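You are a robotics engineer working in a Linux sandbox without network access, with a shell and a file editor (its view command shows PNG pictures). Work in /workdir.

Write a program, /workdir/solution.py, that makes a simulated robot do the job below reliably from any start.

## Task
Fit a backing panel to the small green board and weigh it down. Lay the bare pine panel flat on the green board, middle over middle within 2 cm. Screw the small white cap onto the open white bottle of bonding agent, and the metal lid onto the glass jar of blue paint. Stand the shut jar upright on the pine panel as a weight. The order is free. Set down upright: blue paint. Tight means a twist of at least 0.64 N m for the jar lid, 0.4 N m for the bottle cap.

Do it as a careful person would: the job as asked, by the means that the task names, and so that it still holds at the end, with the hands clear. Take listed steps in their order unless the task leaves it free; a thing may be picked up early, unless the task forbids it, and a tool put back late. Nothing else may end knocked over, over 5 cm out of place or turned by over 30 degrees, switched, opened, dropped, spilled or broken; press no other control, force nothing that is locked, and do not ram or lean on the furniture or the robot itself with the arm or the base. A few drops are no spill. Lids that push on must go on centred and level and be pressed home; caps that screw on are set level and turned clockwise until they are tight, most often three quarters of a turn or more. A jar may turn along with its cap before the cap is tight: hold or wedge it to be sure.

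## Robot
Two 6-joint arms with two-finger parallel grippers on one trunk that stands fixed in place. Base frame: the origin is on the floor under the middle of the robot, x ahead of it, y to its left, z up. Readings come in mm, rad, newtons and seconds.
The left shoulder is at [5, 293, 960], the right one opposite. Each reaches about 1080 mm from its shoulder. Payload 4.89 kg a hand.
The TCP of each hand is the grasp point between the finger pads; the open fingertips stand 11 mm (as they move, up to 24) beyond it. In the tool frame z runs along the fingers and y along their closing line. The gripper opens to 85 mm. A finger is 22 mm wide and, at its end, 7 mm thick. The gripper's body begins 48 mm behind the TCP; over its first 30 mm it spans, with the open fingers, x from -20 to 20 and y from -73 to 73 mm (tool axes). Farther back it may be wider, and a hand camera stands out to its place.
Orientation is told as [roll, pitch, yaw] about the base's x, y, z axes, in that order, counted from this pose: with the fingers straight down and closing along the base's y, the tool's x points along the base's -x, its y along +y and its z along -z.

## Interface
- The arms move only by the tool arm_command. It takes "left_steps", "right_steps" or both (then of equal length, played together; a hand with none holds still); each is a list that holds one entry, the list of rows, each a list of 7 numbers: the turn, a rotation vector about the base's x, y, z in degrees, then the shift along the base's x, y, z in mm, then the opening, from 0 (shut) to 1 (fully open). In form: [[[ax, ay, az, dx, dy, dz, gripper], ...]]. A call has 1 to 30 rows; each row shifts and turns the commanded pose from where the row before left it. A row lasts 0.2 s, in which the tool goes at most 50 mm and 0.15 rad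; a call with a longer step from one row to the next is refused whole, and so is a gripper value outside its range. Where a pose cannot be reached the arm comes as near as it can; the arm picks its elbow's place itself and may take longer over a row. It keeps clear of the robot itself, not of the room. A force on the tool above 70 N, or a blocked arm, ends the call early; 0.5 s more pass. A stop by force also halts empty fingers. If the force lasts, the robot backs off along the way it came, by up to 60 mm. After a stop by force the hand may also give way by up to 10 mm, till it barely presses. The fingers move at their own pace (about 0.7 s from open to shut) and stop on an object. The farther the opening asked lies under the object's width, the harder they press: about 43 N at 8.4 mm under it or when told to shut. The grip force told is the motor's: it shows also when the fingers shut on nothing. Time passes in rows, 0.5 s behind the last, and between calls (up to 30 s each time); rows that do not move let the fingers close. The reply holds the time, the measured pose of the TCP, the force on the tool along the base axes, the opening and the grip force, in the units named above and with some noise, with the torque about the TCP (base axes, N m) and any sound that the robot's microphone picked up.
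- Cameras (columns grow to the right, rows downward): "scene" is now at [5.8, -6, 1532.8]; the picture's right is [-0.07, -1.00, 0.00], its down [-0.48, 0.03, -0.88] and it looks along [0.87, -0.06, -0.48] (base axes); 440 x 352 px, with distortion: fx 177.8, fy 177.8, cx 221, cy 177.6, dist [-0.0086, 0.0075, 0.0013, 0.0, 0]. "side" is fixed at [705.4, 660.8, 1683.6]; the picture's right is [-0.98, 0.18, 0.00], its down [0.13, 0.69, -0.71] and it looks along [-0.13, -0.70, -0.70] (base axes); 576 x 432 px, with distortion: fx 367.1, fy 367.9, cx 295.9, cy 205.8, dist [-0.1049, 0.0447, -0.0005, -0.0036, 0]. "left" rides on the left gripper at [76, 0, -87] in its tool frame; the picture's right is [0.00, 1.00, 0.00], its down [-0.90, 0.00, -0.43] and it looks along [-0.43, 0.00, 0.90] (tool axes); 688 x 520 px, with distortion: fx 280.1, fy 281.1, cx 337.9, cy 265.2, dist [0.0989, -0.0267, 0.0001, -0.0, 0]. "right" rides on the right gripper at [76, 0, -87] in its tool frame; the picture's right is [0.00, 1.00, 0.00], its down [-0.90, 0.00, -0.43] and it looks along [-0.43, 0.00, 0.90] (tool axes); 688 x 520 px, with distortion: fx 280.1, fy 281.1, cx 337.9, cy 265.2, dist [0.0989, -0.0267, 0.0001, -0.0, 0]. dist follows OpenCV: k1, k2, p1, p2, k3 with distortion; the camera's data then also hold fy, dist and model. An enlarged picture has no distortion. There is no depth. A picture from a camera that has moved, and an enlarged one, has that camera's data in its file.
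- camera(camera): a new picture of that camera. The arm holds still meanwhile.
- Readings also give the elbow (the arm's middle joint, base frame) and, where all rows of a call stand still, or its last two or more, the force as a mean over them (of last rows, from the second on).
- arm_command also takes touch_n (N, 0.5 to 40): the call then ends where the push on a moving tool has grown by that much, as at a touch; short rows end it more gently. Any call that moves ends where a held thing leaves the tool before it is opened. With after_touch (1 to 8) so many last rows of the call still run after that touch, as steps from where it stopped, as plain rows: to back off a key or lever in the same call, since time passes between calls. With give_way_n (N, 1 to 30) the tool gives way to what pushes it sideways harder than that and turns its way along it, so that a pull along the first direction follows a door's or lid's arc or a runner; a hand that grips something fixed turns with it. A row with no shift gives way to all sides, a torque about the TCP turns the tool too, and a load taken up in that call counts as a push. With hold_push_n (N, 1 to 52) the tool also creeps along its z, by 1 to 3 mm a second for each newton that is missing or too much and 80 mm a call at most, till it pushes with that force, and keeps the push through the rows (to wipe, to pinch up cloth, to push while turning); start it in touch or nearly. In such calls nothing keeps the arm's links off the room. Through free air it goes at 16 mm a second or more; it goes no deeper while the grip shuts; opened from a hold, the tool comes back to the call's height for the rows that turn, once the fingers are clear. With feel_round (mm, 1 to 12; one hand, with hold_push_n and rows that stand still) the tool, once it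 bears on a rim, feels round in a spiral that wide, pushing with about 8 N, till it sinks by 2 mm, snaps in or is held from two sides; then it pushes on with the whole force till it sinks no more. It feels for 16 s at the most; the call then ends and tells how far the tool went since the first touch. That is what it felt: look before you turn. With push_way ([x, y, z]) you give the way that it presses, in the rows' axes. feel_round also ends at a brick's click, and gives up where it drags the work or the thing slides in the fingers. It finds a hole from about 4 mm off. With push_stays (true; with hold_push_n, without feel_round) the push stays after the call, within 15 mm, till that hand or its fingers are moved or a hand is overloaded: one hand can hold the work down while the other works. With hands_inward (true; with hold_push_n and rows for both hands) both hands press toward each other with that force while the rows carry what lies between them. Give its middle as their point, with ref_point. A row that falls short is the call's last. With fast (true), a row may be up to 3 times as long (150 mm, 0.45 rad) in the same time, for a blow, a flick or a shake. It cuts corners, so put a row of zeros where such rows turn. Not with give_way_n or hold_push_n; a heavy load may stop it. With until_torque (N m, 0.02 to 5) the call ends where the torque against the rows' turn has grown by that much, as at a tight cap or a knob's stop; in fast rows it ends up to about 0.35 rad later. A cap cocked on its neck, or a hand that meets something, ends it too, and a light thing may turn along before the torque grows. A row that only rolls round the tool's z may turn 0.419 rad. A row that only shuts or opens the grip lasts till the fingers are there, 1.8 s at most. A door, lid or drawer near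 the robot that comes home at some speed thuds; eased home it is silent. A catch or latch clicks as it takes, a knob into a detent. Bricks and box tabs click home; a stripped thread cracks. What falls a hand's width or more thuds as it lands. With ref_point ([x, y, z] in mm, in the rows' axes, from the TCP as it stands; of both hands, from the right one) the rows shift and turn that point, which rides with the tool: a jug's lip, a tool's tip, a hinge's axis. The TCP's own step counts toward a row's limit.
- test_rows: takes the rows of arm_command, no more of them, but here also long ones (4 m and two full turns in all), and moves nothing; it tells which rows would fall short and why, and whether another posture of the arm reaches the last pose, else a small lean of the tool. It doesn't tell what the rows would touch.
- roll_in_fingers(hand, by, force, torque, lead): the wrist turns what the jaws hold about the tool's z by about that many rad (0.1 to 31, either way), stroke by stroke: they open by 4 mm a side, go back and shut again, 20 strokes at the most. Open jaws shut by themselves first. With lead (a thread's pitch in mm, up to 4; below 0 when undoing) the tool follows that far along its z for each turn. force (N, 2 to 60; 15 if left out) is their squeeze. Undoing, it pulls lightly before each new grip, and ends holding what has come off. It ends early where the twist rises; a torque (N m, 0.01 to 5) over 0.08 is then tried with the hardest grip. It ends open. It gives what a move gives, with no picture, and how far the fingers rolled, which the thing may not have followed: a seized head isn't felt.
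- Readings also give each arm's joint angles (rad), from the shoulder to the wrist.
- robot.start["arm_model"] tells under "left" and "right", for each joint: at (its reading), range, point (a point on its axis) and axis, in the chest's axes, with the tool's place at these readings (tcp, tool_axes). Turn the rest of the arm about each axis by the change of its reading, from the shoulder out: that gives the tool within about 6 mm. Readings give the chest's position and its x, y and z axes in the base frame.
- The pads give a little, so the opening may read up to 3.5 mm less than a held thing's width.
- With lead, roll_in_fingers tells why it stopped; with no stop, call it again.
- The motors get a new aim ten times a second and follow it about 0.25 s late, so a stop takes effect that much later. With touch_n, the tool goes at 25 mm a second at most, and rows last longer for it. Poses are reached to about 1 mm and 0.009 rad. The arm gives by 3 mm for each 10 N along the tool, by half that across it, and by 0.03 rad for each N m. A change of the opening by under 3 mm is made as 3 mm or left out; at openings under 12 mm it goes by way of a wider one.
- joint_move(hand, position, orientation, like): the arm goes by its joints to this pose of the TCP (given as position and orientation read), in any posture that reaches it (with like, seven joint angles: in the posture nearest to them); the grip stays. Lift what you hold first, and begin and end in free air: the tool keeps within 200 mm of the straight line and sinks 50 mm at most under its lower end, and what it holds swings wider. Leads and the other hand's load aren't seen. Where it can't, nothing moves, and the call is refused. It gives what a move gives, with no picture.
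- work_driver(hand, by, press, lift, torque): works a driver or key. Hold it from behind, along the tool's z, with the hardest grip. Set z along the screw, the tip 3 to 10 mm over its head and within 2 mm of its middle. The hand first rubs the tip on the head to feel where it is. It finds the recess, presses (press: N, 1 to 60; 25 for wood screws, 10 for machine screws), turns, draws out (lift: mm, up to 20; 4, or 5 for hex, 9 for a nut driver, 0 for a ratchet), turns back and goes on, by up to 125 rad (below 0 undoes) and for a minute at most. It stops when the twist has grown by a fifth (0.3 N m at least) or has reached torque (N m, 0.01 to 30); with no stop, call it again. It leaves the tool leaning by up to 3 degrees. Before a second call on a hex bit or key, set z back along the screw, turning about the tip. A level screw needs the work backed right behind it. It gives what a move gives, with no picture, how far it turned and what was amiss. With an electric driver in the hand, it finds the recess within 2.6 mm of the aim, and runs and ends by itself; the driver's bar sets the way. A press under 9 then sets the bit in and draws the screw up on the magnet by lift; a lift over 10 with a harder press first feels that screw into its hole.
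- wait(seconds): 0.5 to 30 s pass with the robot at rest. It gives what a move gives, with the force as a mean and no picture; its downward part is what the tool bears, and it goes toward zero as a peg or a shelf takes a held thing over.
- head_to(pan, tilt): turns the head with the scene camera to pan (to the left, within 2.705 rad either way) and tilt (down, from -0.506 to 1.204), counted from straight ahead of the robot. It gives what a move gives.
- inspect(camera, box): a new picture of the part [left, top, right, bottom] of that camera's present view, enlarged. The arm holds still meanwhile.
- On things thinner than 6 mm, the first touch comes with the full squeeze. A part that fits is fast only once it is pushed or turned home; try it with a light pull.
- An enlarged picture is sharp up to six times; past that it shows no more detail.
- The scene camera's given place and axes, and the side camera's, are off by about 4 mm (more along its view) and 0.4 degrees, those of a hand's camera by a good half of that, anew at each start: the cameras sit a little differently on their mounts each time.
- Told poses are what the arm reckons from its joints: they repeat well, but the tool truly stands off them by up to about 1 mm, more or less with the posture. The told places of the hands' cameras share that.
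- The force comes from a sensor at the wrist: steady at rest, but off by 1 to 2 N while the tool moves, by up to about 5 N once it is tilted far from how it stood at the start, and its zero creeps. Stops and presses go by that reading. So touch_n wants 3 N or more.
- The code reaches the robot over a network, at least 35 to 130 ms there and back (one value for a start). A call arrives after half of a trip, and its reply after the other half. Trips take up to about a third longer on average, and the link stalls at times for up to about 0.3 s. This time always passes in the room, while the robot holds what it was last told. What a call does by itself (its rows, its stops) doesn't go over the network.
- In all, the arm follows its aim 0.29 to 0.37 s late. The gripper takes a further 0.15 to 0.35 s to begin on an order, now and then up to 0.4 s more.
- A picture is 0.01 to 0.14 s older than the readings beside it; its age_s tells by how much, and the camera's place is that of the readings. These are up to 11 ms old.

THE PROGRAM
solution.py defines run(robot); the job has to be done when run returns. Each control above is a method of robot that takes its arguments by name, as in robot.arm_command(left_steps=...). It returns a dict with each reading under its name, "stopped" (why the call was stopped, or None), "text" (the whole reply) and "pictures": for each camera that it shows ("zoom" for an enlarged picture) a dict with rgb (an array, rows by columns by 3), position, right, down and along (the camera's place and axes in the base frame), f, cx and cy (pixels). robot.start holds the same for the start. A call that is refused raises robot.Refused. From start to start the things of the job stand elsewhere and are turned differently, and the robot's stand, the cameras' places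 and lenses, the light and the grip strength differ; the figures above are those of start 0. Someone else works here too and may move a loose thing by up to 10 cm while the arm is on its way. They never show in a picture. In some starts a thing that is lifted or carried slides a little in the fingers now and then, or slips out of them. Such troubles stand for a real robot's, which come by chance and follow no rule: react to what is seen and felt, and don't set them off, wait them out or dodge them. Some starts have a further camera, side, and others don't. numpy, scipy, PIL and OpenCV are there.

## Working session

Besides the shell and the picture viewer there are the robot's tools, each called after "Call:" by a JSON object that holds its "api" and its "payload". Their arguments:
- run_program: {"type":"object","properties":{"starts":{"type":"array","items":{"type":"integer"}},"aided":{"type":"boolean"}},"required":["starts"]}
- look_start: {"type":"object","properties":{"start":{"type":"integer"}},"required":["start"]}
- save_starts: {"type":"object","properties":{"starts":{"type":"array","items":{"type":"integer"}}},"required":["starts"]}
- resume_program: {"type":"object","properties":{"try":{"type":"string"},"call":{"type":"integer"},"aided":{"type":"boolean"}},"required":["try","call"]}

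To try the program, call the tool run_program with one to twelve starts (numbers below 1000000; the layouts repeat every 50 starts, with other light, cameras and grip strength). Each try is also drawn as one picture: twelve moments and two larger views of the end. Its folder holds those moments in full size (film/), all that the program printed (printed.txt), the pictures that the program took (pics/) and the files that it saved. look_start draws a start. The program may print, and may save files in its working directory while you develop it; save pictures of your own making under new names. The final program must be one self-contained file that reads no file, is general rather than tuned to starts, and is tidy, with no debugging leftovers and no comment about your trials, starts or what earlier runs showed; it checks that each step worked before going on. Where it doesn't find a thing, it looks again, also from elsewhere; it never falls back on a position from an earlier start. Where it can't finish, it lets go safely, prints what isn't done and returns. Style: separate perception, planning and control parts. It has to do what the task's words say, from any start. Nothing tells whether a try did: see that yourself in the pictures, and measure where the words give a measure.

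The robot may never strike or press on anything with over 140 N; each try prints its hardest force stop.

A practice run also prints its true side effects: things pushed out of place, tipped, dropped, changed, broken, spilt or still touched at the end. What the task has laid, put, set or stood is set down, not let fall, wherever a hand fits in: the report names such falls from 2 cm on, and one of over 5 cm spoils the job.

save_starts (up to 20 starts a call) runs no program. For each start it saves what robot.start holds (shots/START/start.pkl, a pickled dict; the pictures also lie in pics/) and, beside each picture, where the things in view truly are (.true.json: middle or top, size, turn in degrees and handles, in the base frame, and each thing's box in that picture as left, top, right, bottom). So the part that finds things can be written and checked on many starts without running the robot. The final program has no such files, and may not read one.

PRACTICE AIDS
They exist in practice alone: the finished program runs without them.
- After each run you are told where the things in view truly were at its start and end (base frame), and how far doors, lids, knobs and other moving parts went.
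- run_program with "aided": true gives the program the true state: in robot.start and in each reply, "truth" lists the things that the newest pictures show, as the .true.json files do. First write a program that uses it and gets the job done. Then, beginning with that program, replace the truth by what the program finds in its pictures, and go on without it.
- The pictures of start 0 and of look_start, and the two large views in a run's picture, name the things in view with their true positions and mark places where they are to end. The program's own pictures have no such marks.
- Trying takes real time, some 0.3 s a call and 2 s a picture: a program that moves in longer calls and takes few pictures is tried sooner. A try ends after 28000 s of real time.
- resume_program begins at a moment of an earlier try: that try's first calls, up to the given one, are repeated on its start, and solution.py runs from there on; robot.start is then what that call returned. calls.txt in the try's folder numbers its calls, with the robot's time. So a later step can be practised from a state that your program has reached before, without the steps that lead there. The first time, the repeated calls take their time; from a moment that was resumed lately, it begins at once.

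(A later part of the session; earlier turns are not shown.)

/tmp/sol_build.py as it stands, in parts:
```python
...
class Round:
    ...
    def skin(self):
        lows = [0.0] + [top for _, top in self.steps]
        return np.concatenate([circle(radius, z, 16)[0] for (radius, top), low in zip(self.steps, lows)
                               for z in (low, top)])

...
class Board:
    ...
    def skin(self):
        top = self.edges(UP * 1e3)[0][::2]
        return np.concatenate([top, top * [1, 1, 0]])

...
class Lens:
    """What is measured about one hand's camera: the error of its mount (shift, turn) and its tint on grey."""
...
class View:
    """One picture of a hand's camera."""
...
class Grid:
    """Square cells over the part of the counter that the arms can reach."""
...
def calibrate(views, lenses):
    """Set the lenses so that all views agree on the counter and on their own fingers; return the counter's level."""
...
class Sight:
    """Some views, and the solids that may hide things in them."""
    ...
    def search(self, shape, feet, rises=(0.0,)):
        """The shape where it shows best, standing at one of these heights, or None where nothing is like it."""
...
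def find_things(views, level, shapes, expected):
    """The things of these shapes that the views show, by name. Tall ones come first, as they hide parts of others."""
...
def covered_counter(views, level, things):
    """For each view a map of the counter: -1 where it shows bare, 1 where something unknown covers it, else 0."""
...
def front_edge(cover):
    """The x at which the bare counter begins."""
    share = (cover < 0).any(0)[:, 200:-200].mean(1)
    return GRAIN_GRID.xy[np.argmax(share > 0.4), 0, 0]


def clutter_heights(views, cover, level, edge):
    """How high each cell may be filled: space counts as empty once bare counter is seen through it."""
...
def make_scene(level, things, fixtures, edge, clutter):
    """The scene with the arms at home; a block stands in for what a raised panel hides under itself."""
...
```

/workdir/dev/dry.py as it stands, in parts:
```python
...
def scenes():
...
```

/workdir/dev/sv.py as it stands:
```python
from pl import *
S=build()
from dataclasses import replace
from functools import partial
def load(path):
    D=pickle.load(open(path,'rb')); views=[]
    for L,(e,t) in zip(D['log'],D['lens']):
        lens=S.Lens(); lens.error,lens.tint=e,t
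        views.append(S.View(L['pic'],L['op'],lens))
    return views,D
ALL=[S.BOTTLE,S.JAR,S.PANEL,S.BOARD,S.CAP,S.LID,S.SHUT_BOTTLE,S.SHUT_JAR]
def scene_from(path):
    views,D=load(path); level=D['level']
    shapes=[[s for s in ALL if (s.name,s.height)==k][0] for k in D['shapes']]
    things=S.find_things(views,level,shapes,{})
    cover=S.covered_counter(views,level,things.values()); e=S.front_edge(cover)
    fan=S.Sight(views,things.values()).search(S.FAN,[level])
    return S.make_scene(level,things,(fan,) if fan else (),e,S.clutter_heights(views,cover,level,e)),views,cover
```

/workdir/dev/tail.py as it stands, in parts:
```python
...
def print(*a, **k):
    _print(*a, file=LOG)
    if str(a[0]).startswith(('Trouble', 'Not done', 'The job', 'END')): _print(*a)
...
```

Call:
{"api": "run_program", "payload": {"starts": [38,39,40,41,42,43,44,45,46,47,48,49]}}

```text
start 38: the program ran to its end; ended at 520 s after 248 calls; force stops 0; side effects: none; picture: runs/034_start38/film.png
truly, at the start (base frame, mm): pine sample board middle [670.0, -300.0, 994.0], turned 180.0 degrees; green sample board middle [650.0, 250.0, 919.0], turned 180.0 degrees; spare bonding agent bottle middle [885.0, -78.0, 976.0], turned -112.0 degrees; blue paint jar middle [792.0, 94.0, 961.0], turned 167.0 degrees; wax polish tin middle [670.0, -300.0, 945.0], turned 180.0 degrees; bottle cap middle [650.0, -100.0, 918.0], turned 180.0 degrees; jar lid middle [630.0, 100.0, 917.0], turned 180.0 degrees
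truly, at the end (base frame, mm): pine sample board middle [651.0, 248.0, 938.0], turned -179.0 degrees; green sample board middle [650.0, 250.0, 919.0], turned 180.0 degrees; spare bonding agent bottle middle [886.0, -78.0, 976.0], turned -115.0 degrees; blue paint jar middle [652.0, 247.0, 999.0], turned 170.0 degrees; jar lid middle [652.0, 247.0, 1047.0], turned -81.0 degrees; wax polish tin lid middle [670.0, -300.0, 983.0], turned 180.0 degrees; sponge middle [658.0, 370.0, 926.0]; wax polish tin middle [670.0, -300.0, 945.0], turned 180.0 degrees
truly, parts that move: desk fan vanes turns from 0 (shut) to 180 (open) degrees: 0 at the start, 0 to 0 on the way, 0 at the end; desk fan speed dial turns from 0 (shut) to 120 (open) degrees: 0 at the start, 0 to 0 on the way, 0 at the end; cleaner spray bottle trigger turns from 0 (shut) to 20 (open) degrees: -0 at the start, -0 to -0 on the way, -0 at the end; top right counter drawer slides from 0 (shut) to 475 (open) mm: 0 at the start, 0 to 0 on the way, 0 at the end; second right counter drawer slides from 0 (shut) to 475 (open) mm: 0 at the start, 0 to 0 on the way, 0 at the end; left counter cupboard door turns from 0 (shut) to 94 (open) degrees: 0 at the start, 0 to 0 on the way, 0 at the end
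The jar lid is tight at 1.00 N m.
The bottle cap is tight at 0.59 N m.
The job is done.

start 39: the program ran to its end; ended at 455 s after 221 calls; force stops 0; side effects: none; picture: runs/034_start39/film.png
truly, at the start (base frame, mm): pine sample board middle [670.0, -200.0, 994.0], turned 180.0 degrees; green sample board middle [650.0, 350.0, 919.0], turned 180.0 degrees; spare bonding agent bottle middle [869.0, 128.0, 976.0], turned 25.0 degrees; blue paint jar middle [595.0, 87.0, 961.0], turned -123.0 degrees; jar lid middle [630.0, 200.0, 917.0], turned 180.0 degrees; wax polish tin middle [670.0, -200.0, 945.0], turned 180.0 degrees; sponge middle [658.0, 470.0, 926.0]; bottle cap middle [650.0, 0.0, 918.0], turned 180.0 degrees
truly, at the end (base frame, mm): pine sample board middle [651.0, 352.0, 938.0], turned -180.0 degrees; green sample board middle [650.0, 350.0, 919.0], turned 180.0 degrees; spare bonding agent bottle middle [870.0, 127.0, 976.0], turned 24.0 degrees; blue paint jar middle [650.0, 352.0, 999.0], turned -124.0 degrees; jar lid middle [650.0, 352.0, 1047.0], turned -77.0 degrees; sponge middle [658.0, 470.0, 926.0]; wax polish tin lid middle [670.0, -200.0, 983.0], turned 180.0 degrees
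truly, parts that move: desk fan vanes turns from 0 (shut) to 180 (open) degrees: 0 at the start, 0 to 0 on the way, 0 at the end; desk fan speed dial turns from 0 (shut) to 120 (open) degrees: 0 at the start, 0 to 0 on the way, 0 at the end; top right counter drawer slides from 0 (shut) to 475 (open) mm: 0 at the start, 0 to 0 on the way, 0 at the end; cleaner spray bottle trigger turns from 0 (shut) to 20 (open) degrees: -0 at the start, -0 to -0 on the way, -0 at the end; second right counter drawer slides from 0 (shut) to 475 (open) mm: 0 at the start, 0 to 0 on the way, 0 at the end; left counter cupboard door turns from 0 (shut) to 94 (open) degrees: 0 at the start, 0 to 0 on the way, 0 at the end
The jar lid is tight at 0.93 N m.
The bottle cap is tight at 0.56 N m.
The job is done.

start 40: the program ran to its end; ended at 582 s after 261 calls; force stops 0; side effects: none; picture: runs/034_start40/film.png
truly, at the start (base frame, mm): pine sample board middle [670.0, -300.0, 994.0], turned 180.0 degrees; green sample board middle [801.0, 75.0, 919.0], turned 27.0 degrees; spare bonding agent bottle middle [885.0, -327.0, 976.0], turned -26.0 degrees; blue paint jar middle [941.0, -144.0, 961.0], turned 8.0 degrees; wax polish tin middle [670.0, -300.0, 945.0], turned 180.0 degrees; jar lid middle [630.0, 100.0, 917.0], turned -180.0 degrees; bottle cap middle [650.0, -100.0, 918.0], turned -180.0 degrees
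truly, at the end (base frame, mm): pine sample board middle [745.0, 47.0, 938.0], turned -167.0 degrees; green sample board middle [745.0, 46.0, 919.0], turned 27.0 degrees; spare bonding agent bottle middle [885.0, -328.0, 976.0], turned -27.0 degrees; blue paint jar middle [746.0, 47.0, 999.0], turned 8.0 degrees; wax polish tin lid middle [670.0, -300.0, 983.0], turned -180.0 degrees; sponge middle [658.0, 370.0, 926.0]; wax polish tin middle [670.0, -300.0, 945.0], turned -180.0 degrees
truly, parts that move: desk fan vanes turns from 0 (shut) to 180 (open) degrees: 0 at the start, 0 to 0 on the way, 0 at the end; desk fan speed dial turns from 0 (shut) to 120 (open) degrees: 0 at the start, 0 to 0 on the way, 0 at the end; cleaner spray bottle trigger turns from 0 (shut) to 20 (open) degrees: -0 at the start, -0 to -0 on the way, -0 at the end; top right counter drawer slides from 0 (shut) to 475 (open) mm: 0 at the start, 0 to 0 on the way, 0 at the end; second right counter drawer slides from 0 (shut) to 475 (open) mm: 0 at the start, 0 to 0 on the way, 0 at the end; left counter cupboard door turns from 0 (shut) to 94 (open) degrees: 0 at the start, 0 to 0 on the way, 0 at the end
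The jar lid is tight at 0.91 N m.
The bottle cap is tight at 0.59 N m.
Trouble: no room to take the panel between the hands
Trouble: no room to take the panel between the hands
The job is done.

start 41: the program ran to its end; ended at 532 s after 244 calls; force stops 0; side effects: none; picture: runs/034_start41/film.png
truly, at the start (base frame, mm): pine sample board middle [670.0, -250.0, 994.0], turned 180.0 degrees; green sample board middle [705.0, 272.0, 919.0], turned -5.0 degrees; spare bonding agent bottle middle [745.0, 56.0, 976.0], turned 130.0 degrees; blue paint jar middle [907.0, -6.0, 961.0], turned -179.0 degrees; jar lid middle [630.0, 150.0, 917.0], turned 180.0 degrees; bottle cap middle [650.0, -50.0, 918.0], turned 180.0 degrees
truly, at the end (base frame, mm): pine sample board middle [706.0, 271.0, 938.0], turned 175.0 degrees; green sample board middle [705.0, 272.0, 919.0], turned -5.0 degrees; spare bonding agent bottle middle [746.0, 56.0, 976.0], turned 130.0 degrees; blue paint jar middle [707.0, 270.0, 999.0], turned -179.0 degrees; jar lid middle [707.0, 270.0, 1047.0], turned -83.0 degrees; sponge middle [658.0, 420.0, 926.0]; wax polish tin lid middle [670.0, -250.0, 983.0], turned 180.0 degrees; wax polish tin middle [670.0, -250.0, 945.0], turned 180.0 degrees
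truly, parts that move: desk fan vanes turns from 0 (shut) to 180 (open) degrees: 0 at the start, 0 to 0 on the way, 0 at the end; desk fan speed dial turns from 0 (shut) to 120 (open) degrees: 0 at the start, 0 to 0 on the way, 0 at the end; cleaner spray bottle trigger turns from 0 (shut) to 20 (open) degrees: -0 at the start, -0 to -0 on the way, -0 at the end; top right counter drawer slides from 0 (shut) to 475 (open) mm: 0 at the start, 0 to 0 on the way, 0 at the end; second right counter drawer slides from 0 (shut) to 475 (open) mm: 0 at the start, 0 to 0 on the way, 0 at the end; left counter cupboard door turns from 0 (shut) to 94 (open) degrees: 0 at the start, 0 to 0 on the way, 0 at the end
The jar lid is tight at 0.97 N m.
The bottle cap is tight at 0.58 N m.
The job is done.

start 42: the program ran to its end; ended at 582 s after 260 calls; force stops 0; side effects: none; picture: runs/034_start42/film.png
truly, at the start (base frame, mm): pine sample board middle [670.0, -300.0, 994.0], turned 180.0 degrees; green sample board middle [650.0, 250.0, 919.0], turned -180.0 degrees; spare bonding agent bottle middle [651.0, -392.0, 976.0], turned -12.0 degrees; blue paint jar middle [753.0, -179.0, 961.0], turned -175.0 degrees; jar lid middle [630.0, 100.0, 917.0], turned -180.0 degrees
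truly, at the end (base frame, mm): pine sample board middle [651.0, 251.0, 938.0], turned -180.0 degrees; green sample board middle [650.0, 250.0, 919.0], turned -180.0 degrees; spare bonding agent bottle middle [646.0, -413.0, 976.0], turned -11.0 degrees; blue paint jar middle [652.0, 252.0, 999.0], turned 178.0 degrees; bottle cap middle [646.0, -413.0, 1040.0], turned 100.0 degrees; jar lid middle [652.0, 252.0, 1047.0], turned -86.0 degrees; wax polish tin lid middle [670.0, -300.0, 983.0], turned 180.0 degrees; sponge middle [658.0, 370.0, 926.0]; wax polish tin middle [670.0, -300.0, 945.0], turned 180.0 degrees
truly, parts that move: desk fan vanes turns from 0 (shut) to 180 (open) degrees: 0 at the start, 0 to 0 on the way, 0 at the end; desk fan speed dial turns from 0 (shut) to 120 (open) degrees: 0 at the start, 0 to 0 on the way, 0 at the end; cleaner spray bottle trigger turns from 0 (shut) to 20 (open) degrees: -0 at the start, -0 to -0 on the way, -0 at the end; top right counter drawer slides from 0 (shut) to 475 (open) mm: 0 at the start, 0 to 0 on the way, 0 at the end; second right counter drawer slides from 0 (shut) to 475 (open) mm: 0 at the start, 0 to 0 on the way, 0 at the end; left counter cupboard door turns from 0 (shut) to 94 (open) degrees: 0 at the start, 0 to 0 on the way, 0 at the end
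The jar lid is tight at 0.98 N m.
The bottle cap is tight at 0.58 N m.
Trouble: stopped in row 16 (left hand): the held thing left the tool; the commanded pose is now the measured one
Trouble: the bottle has slipped out
The job is done.

start 43: the program ran to its end; ended at 510 s after 238 calls; force stops 0; side effects: none; picture: runs/034_start43/film.png
truly, at the start (base frame, mm): pine sample board middle [670.0, -300.0, 994.0], turned 180.0 degrees; green sample board middle [599.0, 248.0, 919.0], turned -3.0 degrees; spare bonding agent bottle middle [870.0, -79.0, 976.0], turned 156.0 degrees; blue paint jar middle [720.0, -15.0, 961.0], turned -160.0 degrees
truly, at the end (base frame, mm): pine sample board middle [600.0, 248.0, 938.0], turned 177.0 degrees; green sample board middle [599.0, 248.0, 919.0], turned -3.0 degrees; spare bonding agent bottle middle [871.0, -77.0, 976.0], turned 144.0 degrees; blue paint jar middle [596.0, 240.0, 999.0], turned -147.0 degrees; jar lid middle [596.0, 240.0, 1047.0], turned -66.0 degrees; wax polish tin lid middle [670.0, -300.0, 983.0], turned -180.0 degrees; sponge middle [658.0, 370.0, 926.0]; wax polish tin middle [670.0, -300.0, 945.0], turned -180.0 degrees
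truly, parts that move: desk fan vanes turns from 0 (shut) to 180 (open) degrees: 0 at the start, 0 to 0 on the way, 0 at the end; desk fan speed dial turns from 0 (shut) to 120 (open) degrees: 0 at the start, 0 to 0 on the way, 0 at the end; cleaner spray bottle trigger turns from 0 (shut) to 20 (open) degrees: -0 at the start, -0 to -0 on the way, -0 at the end; top right counter drawer slides from 0 (shut) to 475 (open) mm: 0 at the start, 0 to 0 on the way, 0 at the end; second right counter drawer slides from 0 (shut) to 475 (open) mm: 0 at the start, 0 to 0 on the way, 0 at the end; left counter cupboard door turns from 0 (shut) to 94 (open) degrees: 0 at the start, 0 to 0 on the way, 0 at the end
The jar lid is tight at 1.00 N m.
The bottle cap is tight at 0.57 N m.
The job is done.

start 44: the program ran to its end; ended at 519 s after 232 calls; force stops 0; side effects: none; picture: runs/034_start44/film.png
truly, at the start (base frame, mm): pine sample board middle [670.0, -250.0, 994.0], turned 180.0 degrees; green sample board middle [619.0, 277.0, 919.0], turned -5.0 degrees; spare bonding agent bottle middle [668.0, 58.0, 976.0], turned 67.0 degrees; blue paint jar middle [838.0, -25.0, 961.0], turned 74.0 degrees
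truly, at the end (base frame, mm): pine sample board middle [620.0, 276.0, 938.0], turned 176.0 degrees; green sample board middle [619.0, 277.0, 919.0], turned -5.0 degrees; spare bonding agent bottle middle [668.0, 57.0, 976.0], turned 66.0 degrees; blue paint jar middle [619.0, 275.0, 999.0], turned 74.0 degrees; jar lid middle [619.0, 275.0, 1047.0], turned -81.0 degrees; sponge middle [658.0, 420.0, 926.0]; wax polish tin lid middle [670.0, -250.0, 983.0], turned 180.0 degrees; wax polish tin middle [670.0, -250.0, 945.0], turned 180.0 degrees
truly, parts that move: desk fan vanes turns from 0 (shut) to 180 (open) degrees: 0 at the start, 0 to 0 on the way, 0 at the end; desk fan speed dial turns from 0 (shut) to 120 (open) degrees: 0 at the start, 0 to 0 on the way, 0 at the end; cleaner spray bottle trigger turns from 0 (shut) to 20 (open) degrees: -0 at the start, -0 to -0 on the way, -0 at the end; top right counter drawer slides from 0 (shut) to 475 (open) mm: 0 at the start, 0 to 0 on the way, 0 at the end; second right counter drawer slides from 0 (shut) to 475 (open) mm: 0 at the start, 0 to 0 on the way, 0 at the end; left counter cupboard door turns from 0 (shut) to 94 (open) degrees: 0 at the start, 0 to 0 on the way, 0 at the end
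The jar lid is tight at 0.95 N m.
The bottle cap is tight at 0.58 N m.
The job is done.

start 45: the program ran to its end; ended at 517 s after 246 calls; force stops 0; side effects: none; picture: runs/034_start45/film.png
truly, at the start (base frame, mm): pine sample board middle [670.0, -250.0, 994.0], turned 180.0 degrees; green sample board middle [814.0, 442.0, 919.0], turned 159.0 degrees; spare bonding agent bottle middle [760.0, -351.0, 976.0], turned 26.0 degrees; blue paint jar middle [901.0, 138.0, 961.0], turned 74.0 degrees
truly, at the end (base frame, mm): pine sample board middle [670.0, -250.0, 994.0], turned 180.0 degrees; green sample board middle [814.0, 442.0, 919.0], turned 159.0 degrees; spare bonding agent bottle middle [761.0, -352.0, 976.0], turned 26.0 degrees; blue paint jar middle [606.0, 29.0, 961.0], turned 74.0 degrees; sponge middle [658.0, 420.0, 926.0]; bottle cap middle [761.0, -352.0, 1040.0], turned 100.0 degrees; wax polish tin middle [670.0, -250.0, 945.0], turned 180.0 degrees
truly, parts that move: desk fan vanes turns from 0 (shut) to 180 (open) degrees: 0 at the start, 0 to 0 on the way, 0 at the end; desk fan speed dial turns from 0 (shut) to 120 (open) degrees: 0 at the start, 0 to 0 on the way, 0 at the end; cleaner spray bottle trigger turns from 0 (shut) to 20 (open) degrees: -0 at the start, -0 to -0 on the way, -0 at the end; top right counter drawer slides from 0 (shut) to 475 (open) mm: 0 at the start, 0 to 0 on the way, 0 at the end; second right counter drawer slides from 0 (shut) to 475 (open) mm: 0 at the start, 0 to 0 on the way, 0 at the end; left counter cupboard door turns from 0 (shut) to 94 (open) degrees: 0 at the start, 0 to 0 on the way, 0 at the end
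The jar lid is tight at 0.96 N m.
The bottle cap is tight at 0.58 N m.
Trouble: no room to take the panel between the hands
Trouble: no room to take the panel between the hands
Trouble: no room to take the panel between the hands
Trouble: no room to take the panel between the hands
Trouble: no room to take the panel between the hands
Trouble: no room to take the panel between the hands
Not done: lay the panel on the green board; stand the jar on the panel

start 46: the program ran to its end; ended at 540 s after 245 calls; force stops 0; side effects: none; picture: runs/034_start46/film.png
truly, at the start (base frame, mm): pine sample board middle [670.0, -250.0, 994.0], turned 180.0 degrees; green sample board middle [808.0, 436.0, 919.0], turned -102.0 degrees; spare bonding agent bottle middle [899.0, -299.0, 976.0], turned -58.0 degrees; blue paint jar middle [910.0, -53.0, 961.0], turned 115.0 degrees; wax polish tin middle [670.0, -250.0, 945.0], turned 180.0 degrees; jar lid middle [630.0, 150.0, 917.0], turned 180.0 degrees; desk fan vanes middle [858.0, -564.0, 1175.0], turned to 0.0 degrees (shut 0.0, open 180.0); bottle cap middle [650.0, -50.0, 918.0], turned 180.0 degrees; sponge middle [658.0, 420.0, 926.0]
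truly, at the end (base frame, mm): pine sample board middle [670.0, -250.0, 994.0], turned 180.0 degrees; green sample board middle [808.0, 436.0, 919.0], turned -102.0 degrees; spare bonding agent bottle middle [899.0, -300.0, 976.0], turned -59.0 degrees; blue paint jar middle [605.0, 29.0, 961.0], turned 114.0 degrees; sponge middle [658.0, 420.0, 926.0]; wax polish tin middle [670.0, -250.0, 945.0], turned 180.0 degrees
truly, parts that move: desk fan vanes turns from 0 (shut) to 180 (open) degrees: 0 at the start, 0 to 0 on the way, 0 at the end; desk fan speed dial turns from 0 (shut) to 120 (open) degrees: 0 at the start, 0 to 0 on the way, 0 at the end; cleaner spray bottle trigger turns from 0 (shut) to 20 (open) degrees: -0 at the start, -0 to -0 on the way, -0 at the end; top right counter drawer slides from 0 (shut) to 475 (open) mm: 0 at the start, 0 to 0 on the way, 0 at the end; second right counter drawer slides from 0 (shut) to 475 (open) mm: 0 at the start, 0 to 0 on the way, 0 at the end; left counter cupboard door turns from 0 (shut) to 94 (open) degrees: 0 at the start, 0 to 0 on the way, 0 at the end
The jar lid is tight at 1.02 N m.
The bottle cap is tight at 0.57 N m.
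Trouble: no room to take the panel between the hands
Trouble: no room to take the panel between the hands
Trouble: no room to take the panel between the hands
Trouble: no room to take the panel between the hands
Trouble: no room to take the panel between the hands
Trouble: no room to take the panel between the hands
Not done: lay the panel on the green board; stand the jar on the panel

start 47: the program ran to its end; ended at 527 s after 254 calls; force stops 0; side effects: none; picture: runs/034_start47/film.png
truly, at the start (base frame, mm): pine sample board middle [670.0, -250.0, 994.0], turned 180.0 degrees; green sample board middle [820.0, 430.0, 919.0], turned 19.0 degrees; spare bonding agent bottle middle [870.0, -157.0, 976.0], turned -29.0 degrees; blue paint jar middle [768.0, 117.0, 961.0], turned 109.0 degrees; jar lid middle [630.0, 150.0, 917.0], turned 180.0 degrees; bottle cap middle [650.0, -50.0, 918.0], turned 180.0 degrees; sponge middle [658.0, 420.0, 926.0]
truly, at the end (base frame, mm): pine sample board middle [670.0, -250.0, 994.0], turned 180.0 degrees; green sample board middle [820.0, 430.0, 919.0], turned 19.0 degrees; spare bonding agent bottle middle [871.0, -159.0, 976.0], turned -34.0 degrees; blue paint jar middle [608.0, 31.0, 961.0], turned 110.0 degrees; sponge middle [658.0, 420.0, 926.0]; wax polish tin middle [670.0, -250.0, 945.0], turned 180.0 degrees
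truly, parts that move: desk fan vanes turns from 0 (shut) to 180 (open) degrees: 0 at the start, 0 to 0 on the way, 0 at the end; desk fan speed dial turns from 0 (shut) to 120 (open) degrees: 0 at the start, 0 to 0 on the way, 0 at the end; cleaner spray bottle trigger turns from 0 (shut) to 20 (open) degrees: -0 at the start, -0 to -0 on the way, -0 at the end; top right counter drawer slides from 0 (shut) to 475 (open) mm: 0 at the start, 0 to 0 on the way, 0 at the end; second right counter drawer slides from 0 (shut) to 475 (open) mm: 0 at the start, 0 to 0 on the way, 0 at the end; left counter cupboard door turns from 0 (shut) to 94 (open) degrees: 0 at the start, 0 to 0 on the way, 0 at the end
The jar lid is tight at 0.95 N m.
The bottle cap is tight at 0.60 N m.
Trouble: no room to take the panel between the hands
Trouble: no room to take the panel between the hands
Trouble: no room to take the panel between the hands
Trouble: no room to take the panel between the hands
Trouble: no room to take the panel between the hands
Trouble: no room to take the panel between the hands
Not done: lay the panel on the green board; stand the jar on the panel

start 48: the program ran to its end; ended at 533 s after 240 calls; force stops 0; side effects: none; picture: runs/034_start48/film.png
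truly, at the start (base frame, mm): pine sample board middle [670.0, -300.0, 994.0], turned 180.0 degrees; green sample board middle [650.0, 250.0, 919.0], turned 180.0 degrees; spare bonding agent bottle middle [885.0, -322.0, 976.0], turned 137.0 degrees; blue paint jar middle [760.0, -91.0, 961.0], turned -95.0 degrees; jar lid middle [630.0, 100.0, 917.0], turned 180.0 degrees; wax polish tin middle [670.0, -300.0, 945.0], turned 180.0 degrees; bottle cap middle [650.0, -100.0, 918.0], turned 180.0 degrees; sponge middle [658.0, 370.0, 926.0]
truly, at the end (base frame, mm): pine sample board middle [652.0, 251.0, 938.0], turned -180.0 degrees; green sample board middle [650.0, 250.0, 919.0], turned 180.0 degrees; spare bonding agent bottle middle [888.0, -323.0, 976.0], turned 136.0 degrees; blue paint jar middle [652.0, 250.0, 999.0], turned -97.0 degrees; jar lid middle [652.0, 250.0, 1047.0], turned -100.0 degrees; wax polish tin lid middle [670.0, -300.0, 983.0], turned 180.0 degrees; sponge middle [658.0, 370.0, 926.0]; wax polish tin middle [670.0, -300.0, 945.0], turned 180.0 degrees
truly, parts that move: desk fan vanes turns from 0 (shut) to 180 (open) degrees: 0 at the start, 0 to 0 on the way, 0 at the end; desk fan speed dial turns from 0 (shut) to 120 (open) degrees: 0 at the start, 0 to 0 on the way, 0 at the end; cleaner spray bottle trigger turns from 0 (shut) to 20 (open) degrees: -0 at the start, -0 to -0 on the way, -0 at the end; top right counter drawer slides from 0 (shut) to 475 (open) mm: 0 at the start, 0 to 0 on the way, 0 at the end; second right counter drawer slides from 0 (shut) to 475 (open) mm: 0 at the start, 0 to 0 on the way, 0 at the end; left counter cupboard door turns from 0 (shut) to 94 (open) degrees: 0 at the start, 0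 to 0 on the way, 0 at the end
The jar lid is tight at 1.01 N m.
The bottle cap is tight at 0.58 N m.
The job is done.

start 49: the program ran to its end; ended at 522 s after 236 calls; force stops 0; side effects: none; picture: runs/034_start49/film.png
truly, at the start (base frame, mm): pine sample board middle [670.0, -250.0, 994.0], turned 180.0 degrees; green sample board middle [678.0, 274.0, 919.0], turned 169.0 degrees; spare bonding agent bottle middle [905.0, -143.0, 976.0], turned -154.0 degrees; blue paint jar middle [750.0, 1.0, 961.0], turned -90.0 degrees; jar lid middle [630.0, 150.0, 917.0], turned 180.0 degrees; wax polish tin middle [670.0, -250.0, 945.0], turned 180.0 degrees; bottle cap middle [650.0, -50.0, 918.0], turned 180.0 degrees; sponge middle [658.0, 420.0, 926.0]
truly, at the end (base frame, mm): pine sample board middle [679.0, 275.0, 938.0], turned 169.0 degrees; green sample board middle [678.0, 274.0, 919.0], turned 169.0 degrees; spare bonding agent bottle middle [906.0, -142.0, 976.0], turned -155.0 degrees; blue paint jar middle [679.0, 275.0, 999.0], turned -91.0 degrees; jar lid middle [679.0, 275.0, 1047.0], turned -79.0 degrees; sponge middle [658.0, 420.0, 926.0]; wax polish tin lid middle [670.0, -250.0, 983.0], turned 180.0 degrees; wax polish tin middle [670.0, -250.0, 945.0], turned 180.0 degrees
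truly, parts that move: desk fan vanes turns from 0 (shut) to 180 (open) degrees: 0 at the start, 0 to 0 on the way, 0 at the end; desk fan speed dial turns from 0 (shut) to 120 (open) degrees: 0 at the start, 0 to 0 on the way, 0 at the end; cleaner spray bottle trigger turns from 0 (shut) to 20 (open) degrees: -0 at the start, -0 to -0 on the way, -0 at the end; top right counter drawer slides from 0 (shut) to 475 (open) mm: 0 at the start, 0 to 0 on the way, 0 at the end; second right counter drawer slides from 0 (shut) to 475 (open) mm: 0 at the start, 0 to 0 on the way, 0 at the end; left counter cupboard door turns from 0 (shut) to 94 (open) degrees: 0 at the start, 0 to 0 on the way, 0 at the end
The jar lid is tight at 0.97 N m.
The bottle cap is tight at 0.58 N m.
The job is done.
```

```bash
cd /workdir; ls runs/034_start45/pics | head -24; python - <<'E'
import cv2,numpy as np,glob
rows=[]
for s in (45,46,47,40):
    ps=sorted(glob.glob(f'/workdir/runs/034_start{s}/pics/*_left.png'))
    rows.append(cv2.imread(ps[1]))
cv2.imwrite('/tmp/a.png',np.vstack([np.hstack(rows[:2]),np.hstack(rows[2:])]))
E
```

```text
000_left.json
000_left.png
000_right.json
000_right.png
000_scene.json
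000_scene.png
000_side.json
000_side.png
002_left.json
002_left.png
003_right.json
003_right.png
005_left.json
005_left.png
006_right.json
006_right.png
009_left.json
009_left.png
010_right.json
010_right.png
015_left.json
015_left.png
033_left.json
033_left.png
```

View /tmp/a.png

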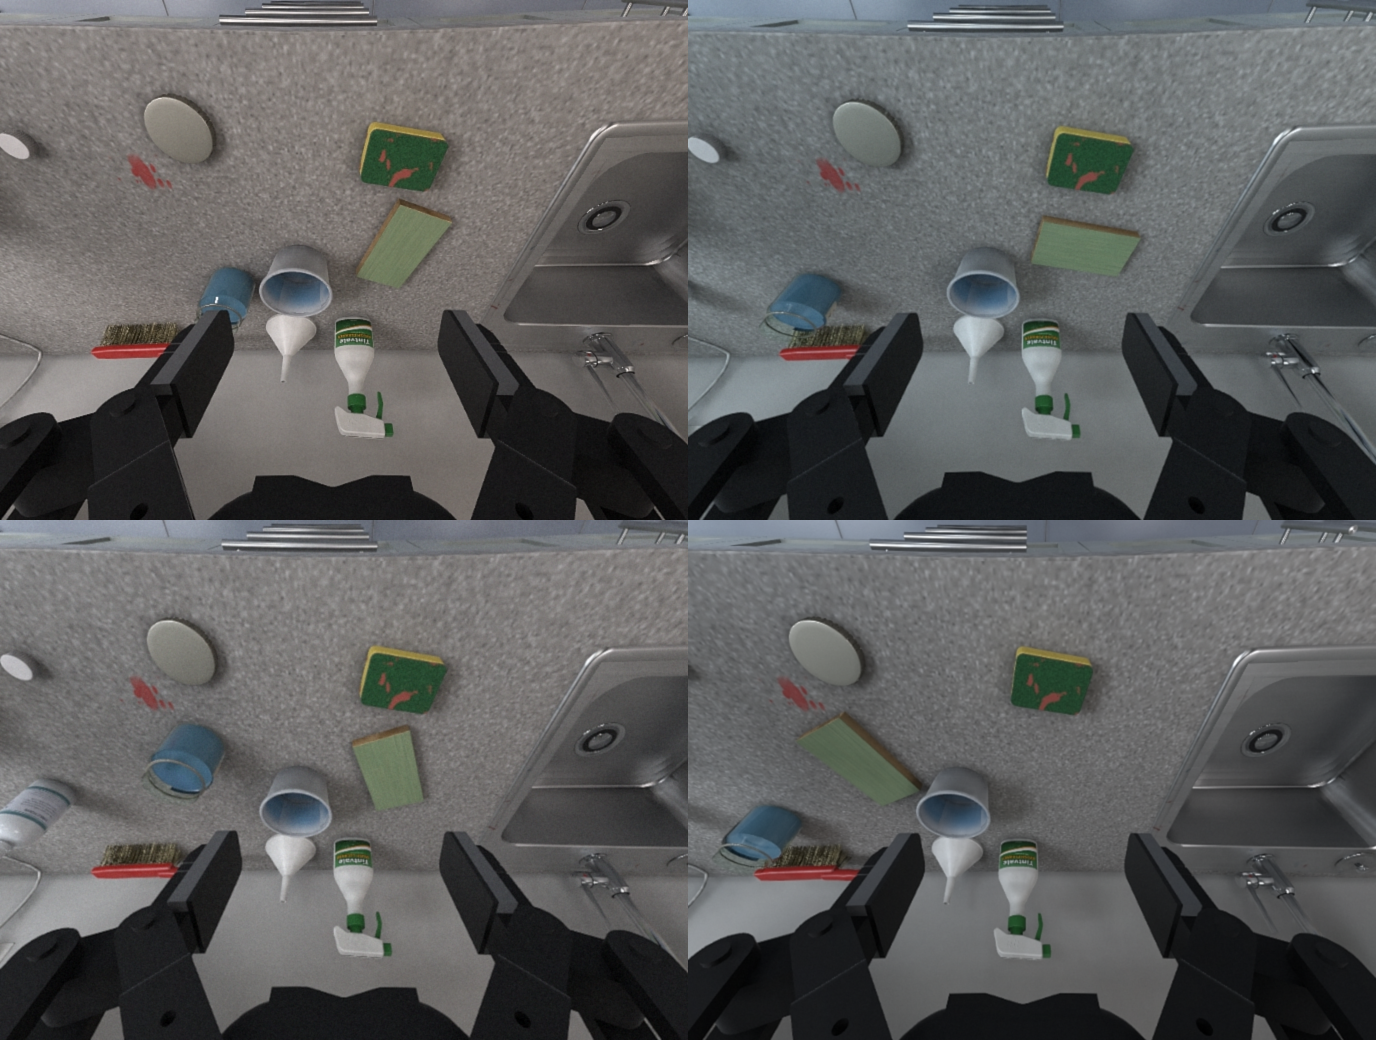

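View /workdir/runs/034_start46/film.png

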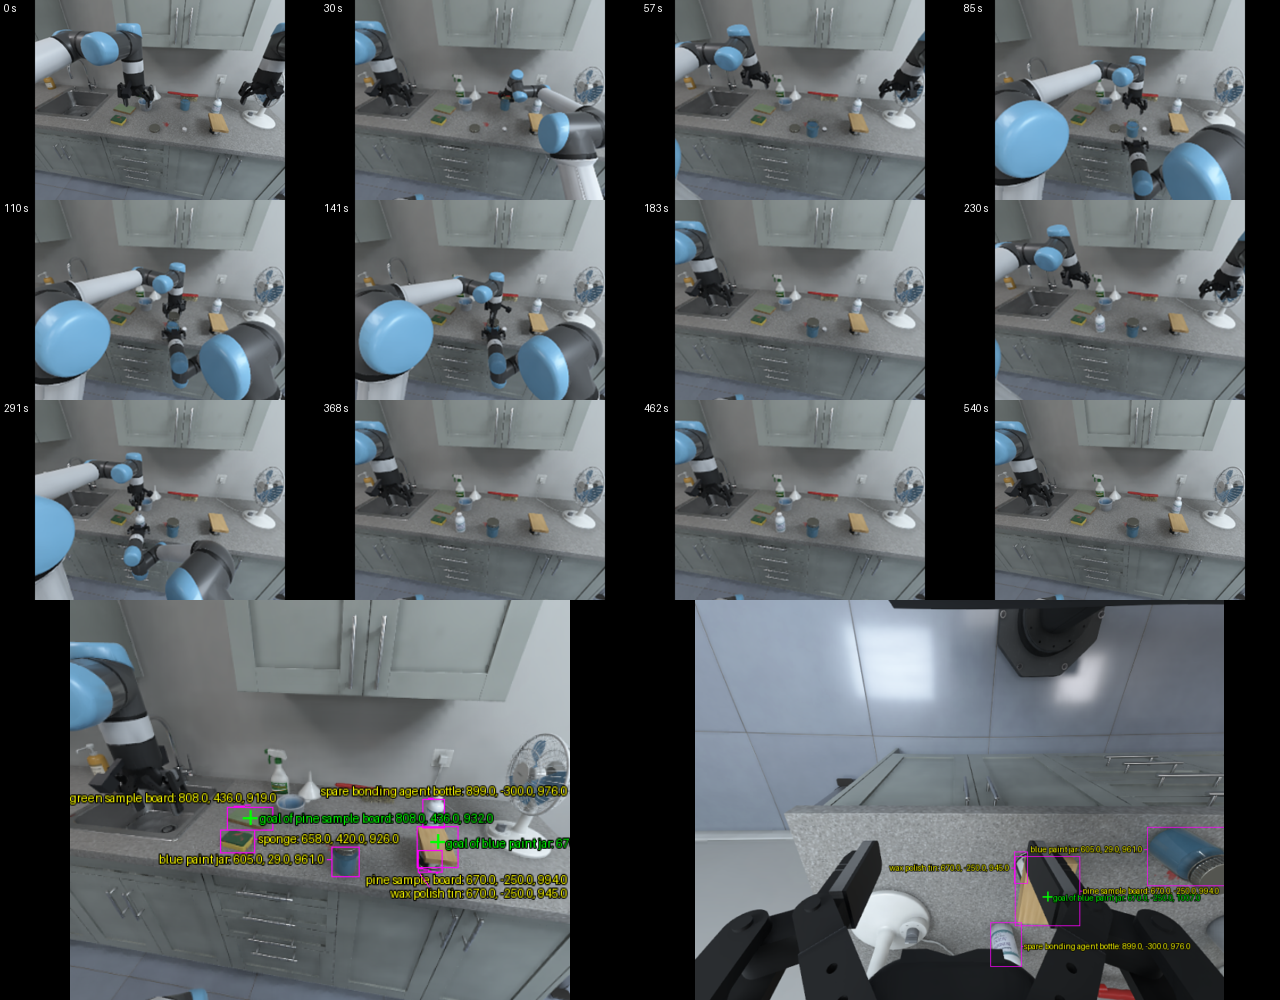

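```bash
cd /workdir; cat runs/034_start45/pics/002_left.json; echo; cat dev/pl.py | head -30; python - <<'E'
import pickle
D=pickle.load(open('/workdir/runs/031_start57/044_survey.pkl','rb'))
for k in ('wax polish tin','wax polish tin lid','grey mixing cup','pine sample board','funnel','cleaner spray bottle'): print(D['truth'][k])
print([L['op'] for L in D['log']], {k:(v if k!='rgb' else v.shape) for k,v in D['log'][0]['pic'].items()})
E
```

```text
{"position": [501.6, 340.3, 1290.0], "right": [0.0023, 1.0, -0.0007], "down": [0.7252, -0.0012, 0.6885], "along": [0.6884, -0.0021, -0.7252], "f": 280.1, "cx": 337.9, "cy": 265.2, "fy": 281.1, "dist": [0.0989, -0.0267, 0.0001, -0.0, 0], "model": "radial", "age_s": 0.042}
import sys,glob,pickle,time,types
sys.path.insert(0,'/workdir/dev')
def build(upto='99'):
    src=''.join(open(f).read() for f in sorted(glob.glob('/workdir/src/*.py')) if f.split('/')[-1][:2]<=upto)
    m=types.ModuleType('sol'); sys.modules['sol']=m
    open('/tmp/sol_build.py','w').write(src)
    exec(compile(src,'/tmp/sol_build.py','exec'),m.__dict__); return m
from util import save,hcat,vcat,rpy2R,np,cv2,BOT,CAP,JAR,LID,PINE,GREEN
np.set_printoptions(precision=2,suppress=True,linewidth=180)
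def survey(S,path,cal=True):
    D=pickle.load(open(path,'rb')); lenses={h:S.Lens() for h in S.HANDS}
    views=[S.View(L['pic'],L['op'],lenses[L['hand']]) for L in D['log']]
    level=S.calibrate(views,list(lenses.values())) if cal else 910
    return views,lenses,level,D['truth']
SURV=sorted(glob.glob('/workdir/runs/007_*/survey.pkl'))
{'name': 'wax polish tin', 'centre': [670.0, -300.0, 945.0], 'size': [72.0, 72.0, 71.0], 'yaw': 180.0, 'tilt': 0, 'foot_top_z': [910.0, 981.0]}
{'name': 'wax polish tin lid', 'centre': [670.0, -300.0, 983.0], 'size': [71.0, 71.0, 4.0], 'yaw': 180.0, 'tilt': 0, 'foot_top_z': [982.0, 985.0]}
{'name': 'grey mixing cup', 'centre': [858.0, 220.0, 948.0], 'size': [114.0, 111.0, 75.0], 'yaw': 180.0, 'tilt': 0, 'foot_top_z': [910.0, 985.0]}
{'name': 'pine sample board', 'centre': [699.0, 244.0, 938.0], 'size': [160.0, 89.0, 19.0], 'yaw': 173.0, 'tilt': 0, 'foot_top_z': [929.0, 948.0]}
{'name': 'funnel', 'centre': [1048.0, 180.0, 972.0], 'size': [135.0, 115.0, 125.0], 'yaw': 180.0, 'tilt': 0, 'foot_top_z': [910.0, 1035.0]}
{'name': 'cleaner spray bottle', 'centre': [1038.0, 330.0, 1022.0], 'size': [99.0, 52.0, 225.0], 'yaw': -90.0, 'tilt': 0, 'foot_top_z': [910.0, 1135.0]}
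[85.3, 85.3, 85.3, 85.3, 85.3, 85.3] {'position': array([ 501.2,  339.4, 1289.7]), 'right': array([ 0.0022,  1.    , -0.0022]), 'down': array([ 7.254e-01, -1.000e-04,  6.884e-01]), 'along': array([ 0.6884, -0.0032, -0.7254]), 'f': 280.1, 'cx': 337.9, 'cy': 265.2, 'fy': 281.1, 'dist': array([ 0.0989, -0.0267,  0.0001, -0.    ,  0.    ]), 'model': 'radial', 'age_s': 0.049, 'rgb': (520, 688, 3)}
```

```bash
cd /workdir/dev; cat >> sv.py <<'E'
def scene_from_pics(run):
    import json
    lenses={h:S.Lens() for h in S.HANDS}; views=[]
    for p in sorted(glob.glob(run+'/pics/*.json')):
        n,h=p.split('/')[-1][:-5].split('_')
        if n!='000' and len(views)<6:
            pic=json.load(open(p)); pic['rgb']=cv2.imread(p[:-4]+'png')[...,::-1]; views.append(S.View(pic,85.3,lenses[h]))
    level=S.calibrate(views,list(lenses.values()))
    things=S.find_things(views,level,ALL[:6],{})
    cover=S.covered_counter(views,level,things.values()); e=S.front_edge(cover)
    fan=S.Sight(views,things.values()).search(S.FAN,[level])
    return S.make_scene(level,things,(fan,) if fan else (),e,S.clutter_heights(views,cover,level,e)),views,cover
E
cat > q12.py <<'E'
from sv import *
SC=pickle.load(open('/tmp/scenes.pkl','rb')); ims=[]
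for k in range(38,50):
    sc=scene_from_pics(f'/workdir/runs/034_start{k}')[0]
    SC[k]=(sc.level,{n:(t.at,t.yaw) for n,t in sc.things.items() if n!='stand'},sc.fixtures[0].at,sc.edge,sc.clutter)
    print(k,sc.edge,{n[-5:]:(*t.at.round().tolist(),round(np.degrees(t.yaw))) for n,t in sc.things.items() if n[-5:] in('panel','board')},len(sc.things))
    if k in (45,46,47,40):
        im=cv2.applyColorMap(np.clip(sc.clutter*1.25,0,255).astype(np.uint8),cv2.COLORMAP_JET); im=cv2.resize(im,None,fx=2.5,fy=2.5,interpolation=0)
        for t in sc.things.values():
            q=((t.skin()[:,:2]-S.Grid.LOW)/2)[:,::-1].astype(np.int32); cv2.polylines(im,[cv2.convexHull(q)],True,(255,255,255))
        ims.append(im[::-1,::-1])
pickle.dump(SC,open('/tmp/scenes.pkl','wb')); pickle.dump(SC,open('/workdir/dev/scenes50.pkl','wb')); print(len(SC))
cv2.imwrite('/tmp/a.png',np.vstack([np.hstack(ims[:2]),np.hstack(ims[2:])]))
E
python q12.py
```

```text
38 540.0 {'panel': (669.0, -301.0, 985.0, 0), 'board': (650.0, 250.0, 910.0, 0)} 7
39 538.5 {'panel': (670.0, -200.0, 985.0, 0), 'board': (650.0, 350.0, 910.0, 0)} 7
40 540.0 {'panel': (670.0, -300.0, 985.0, 0), 'board': (801.0, 75.0, 911.0, 27)} 7
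41 538.5 {'panel': (671.0, -251.0, 985.0, 0), 'board': (705.0, 271.0, 910.0, -5)} 7
42 541.5 {'panel': (670.0, -300.0, 985.0, 0), 'board': (650.0, 249.0, 911.0, 0)} 7
43 540.0 {'panel': (669.0, -300.0, 986.0, 0), 'board': (599.0, 247.0, 912.0, -3)} 7
44 538.5 {'panel': (670.0, -250.0, 985.0, 0), 'board': (619.0, 277.0, 911.0, -5)} 7
45 540.0 {'panel': (670.0, -250.0, 986.0, 0), 'board': (815.0, 442.0, 911.0, -21)} 7
46 537.0 {'panel': (670.0, -250.0, 985.0, 0), 'board': (808.0, 435.0, 911.0, 78)} 7
47 538.5 {'panel': (670.0, -250.0, 985.0, 0), 'board': (819.0, 430.0, 910.0, 19)} 7
48 541.5 {'panel': (671.0, -300.0, 985.0, 0), 'board': (650.0, 250.0, 912.0, 0)} 7
49 538.5 {'panel': (670.0, -251.0, 985.0, 0), 'board': (678.0, 273.0, 910.0, -11)} 7
50
```

View /tmp/a.png

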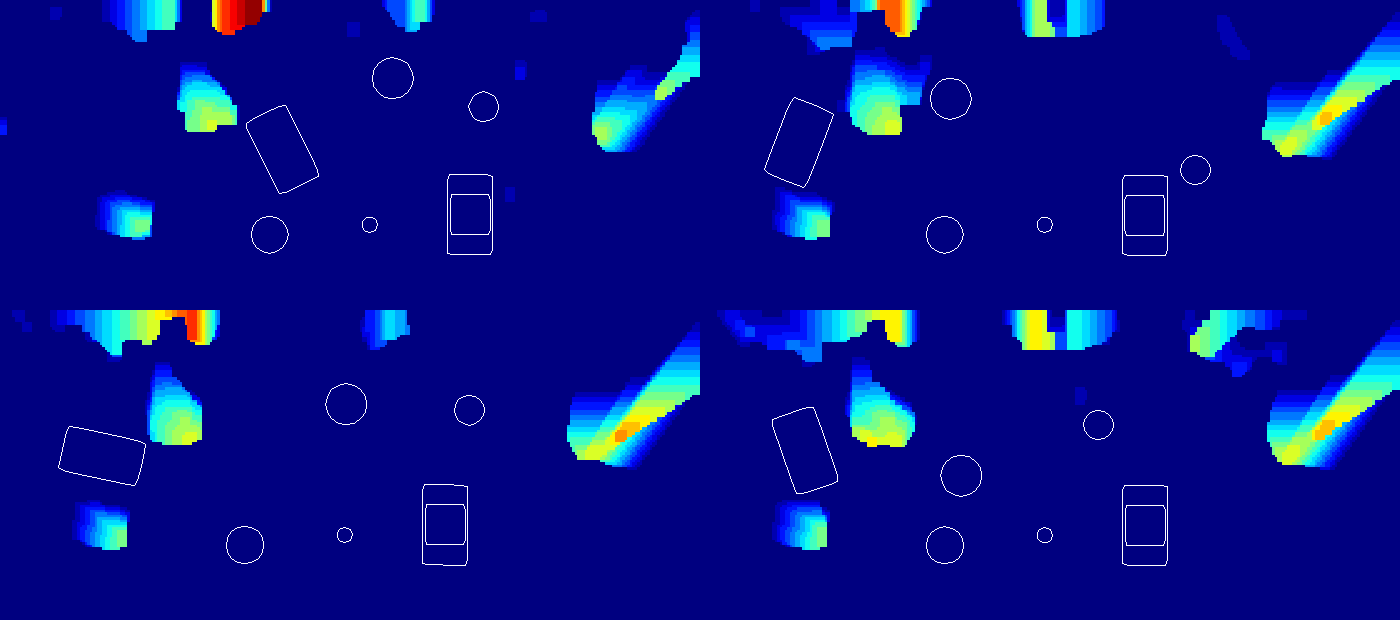

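```bash
cd /workdir; ls runs/034_start46/pics | head -8; python - <<'E'
import cv2,numpy as np
a=cv2.imread('runs/034_start46/pics/000_scene.png'); b=cv2.imread('runs/034_start46/pics/002_left.png'); c=cv2.imread('runs/034_start46/pics/000_left.png')
print(a.shape,b.shape)
a=cv2.resize(a,None,fx=3,fy=3,interpolation=cv2.INTER_CUBIC)[200:720,:688]
d=cv2.imread('runs/034_start46/pics/009_left.png')
cv2.imwrite('/tmp/a.png',np.vstack([np.hstack([a,b]),np.hstack([c,d])]))
E
```

```text
000_left.json
000_left.png
000_right.json
000_right.png
000_scene.json
000_scene.png
000_side.json
000_side.png
(352, 440, 3) (520, 688, 3)
```

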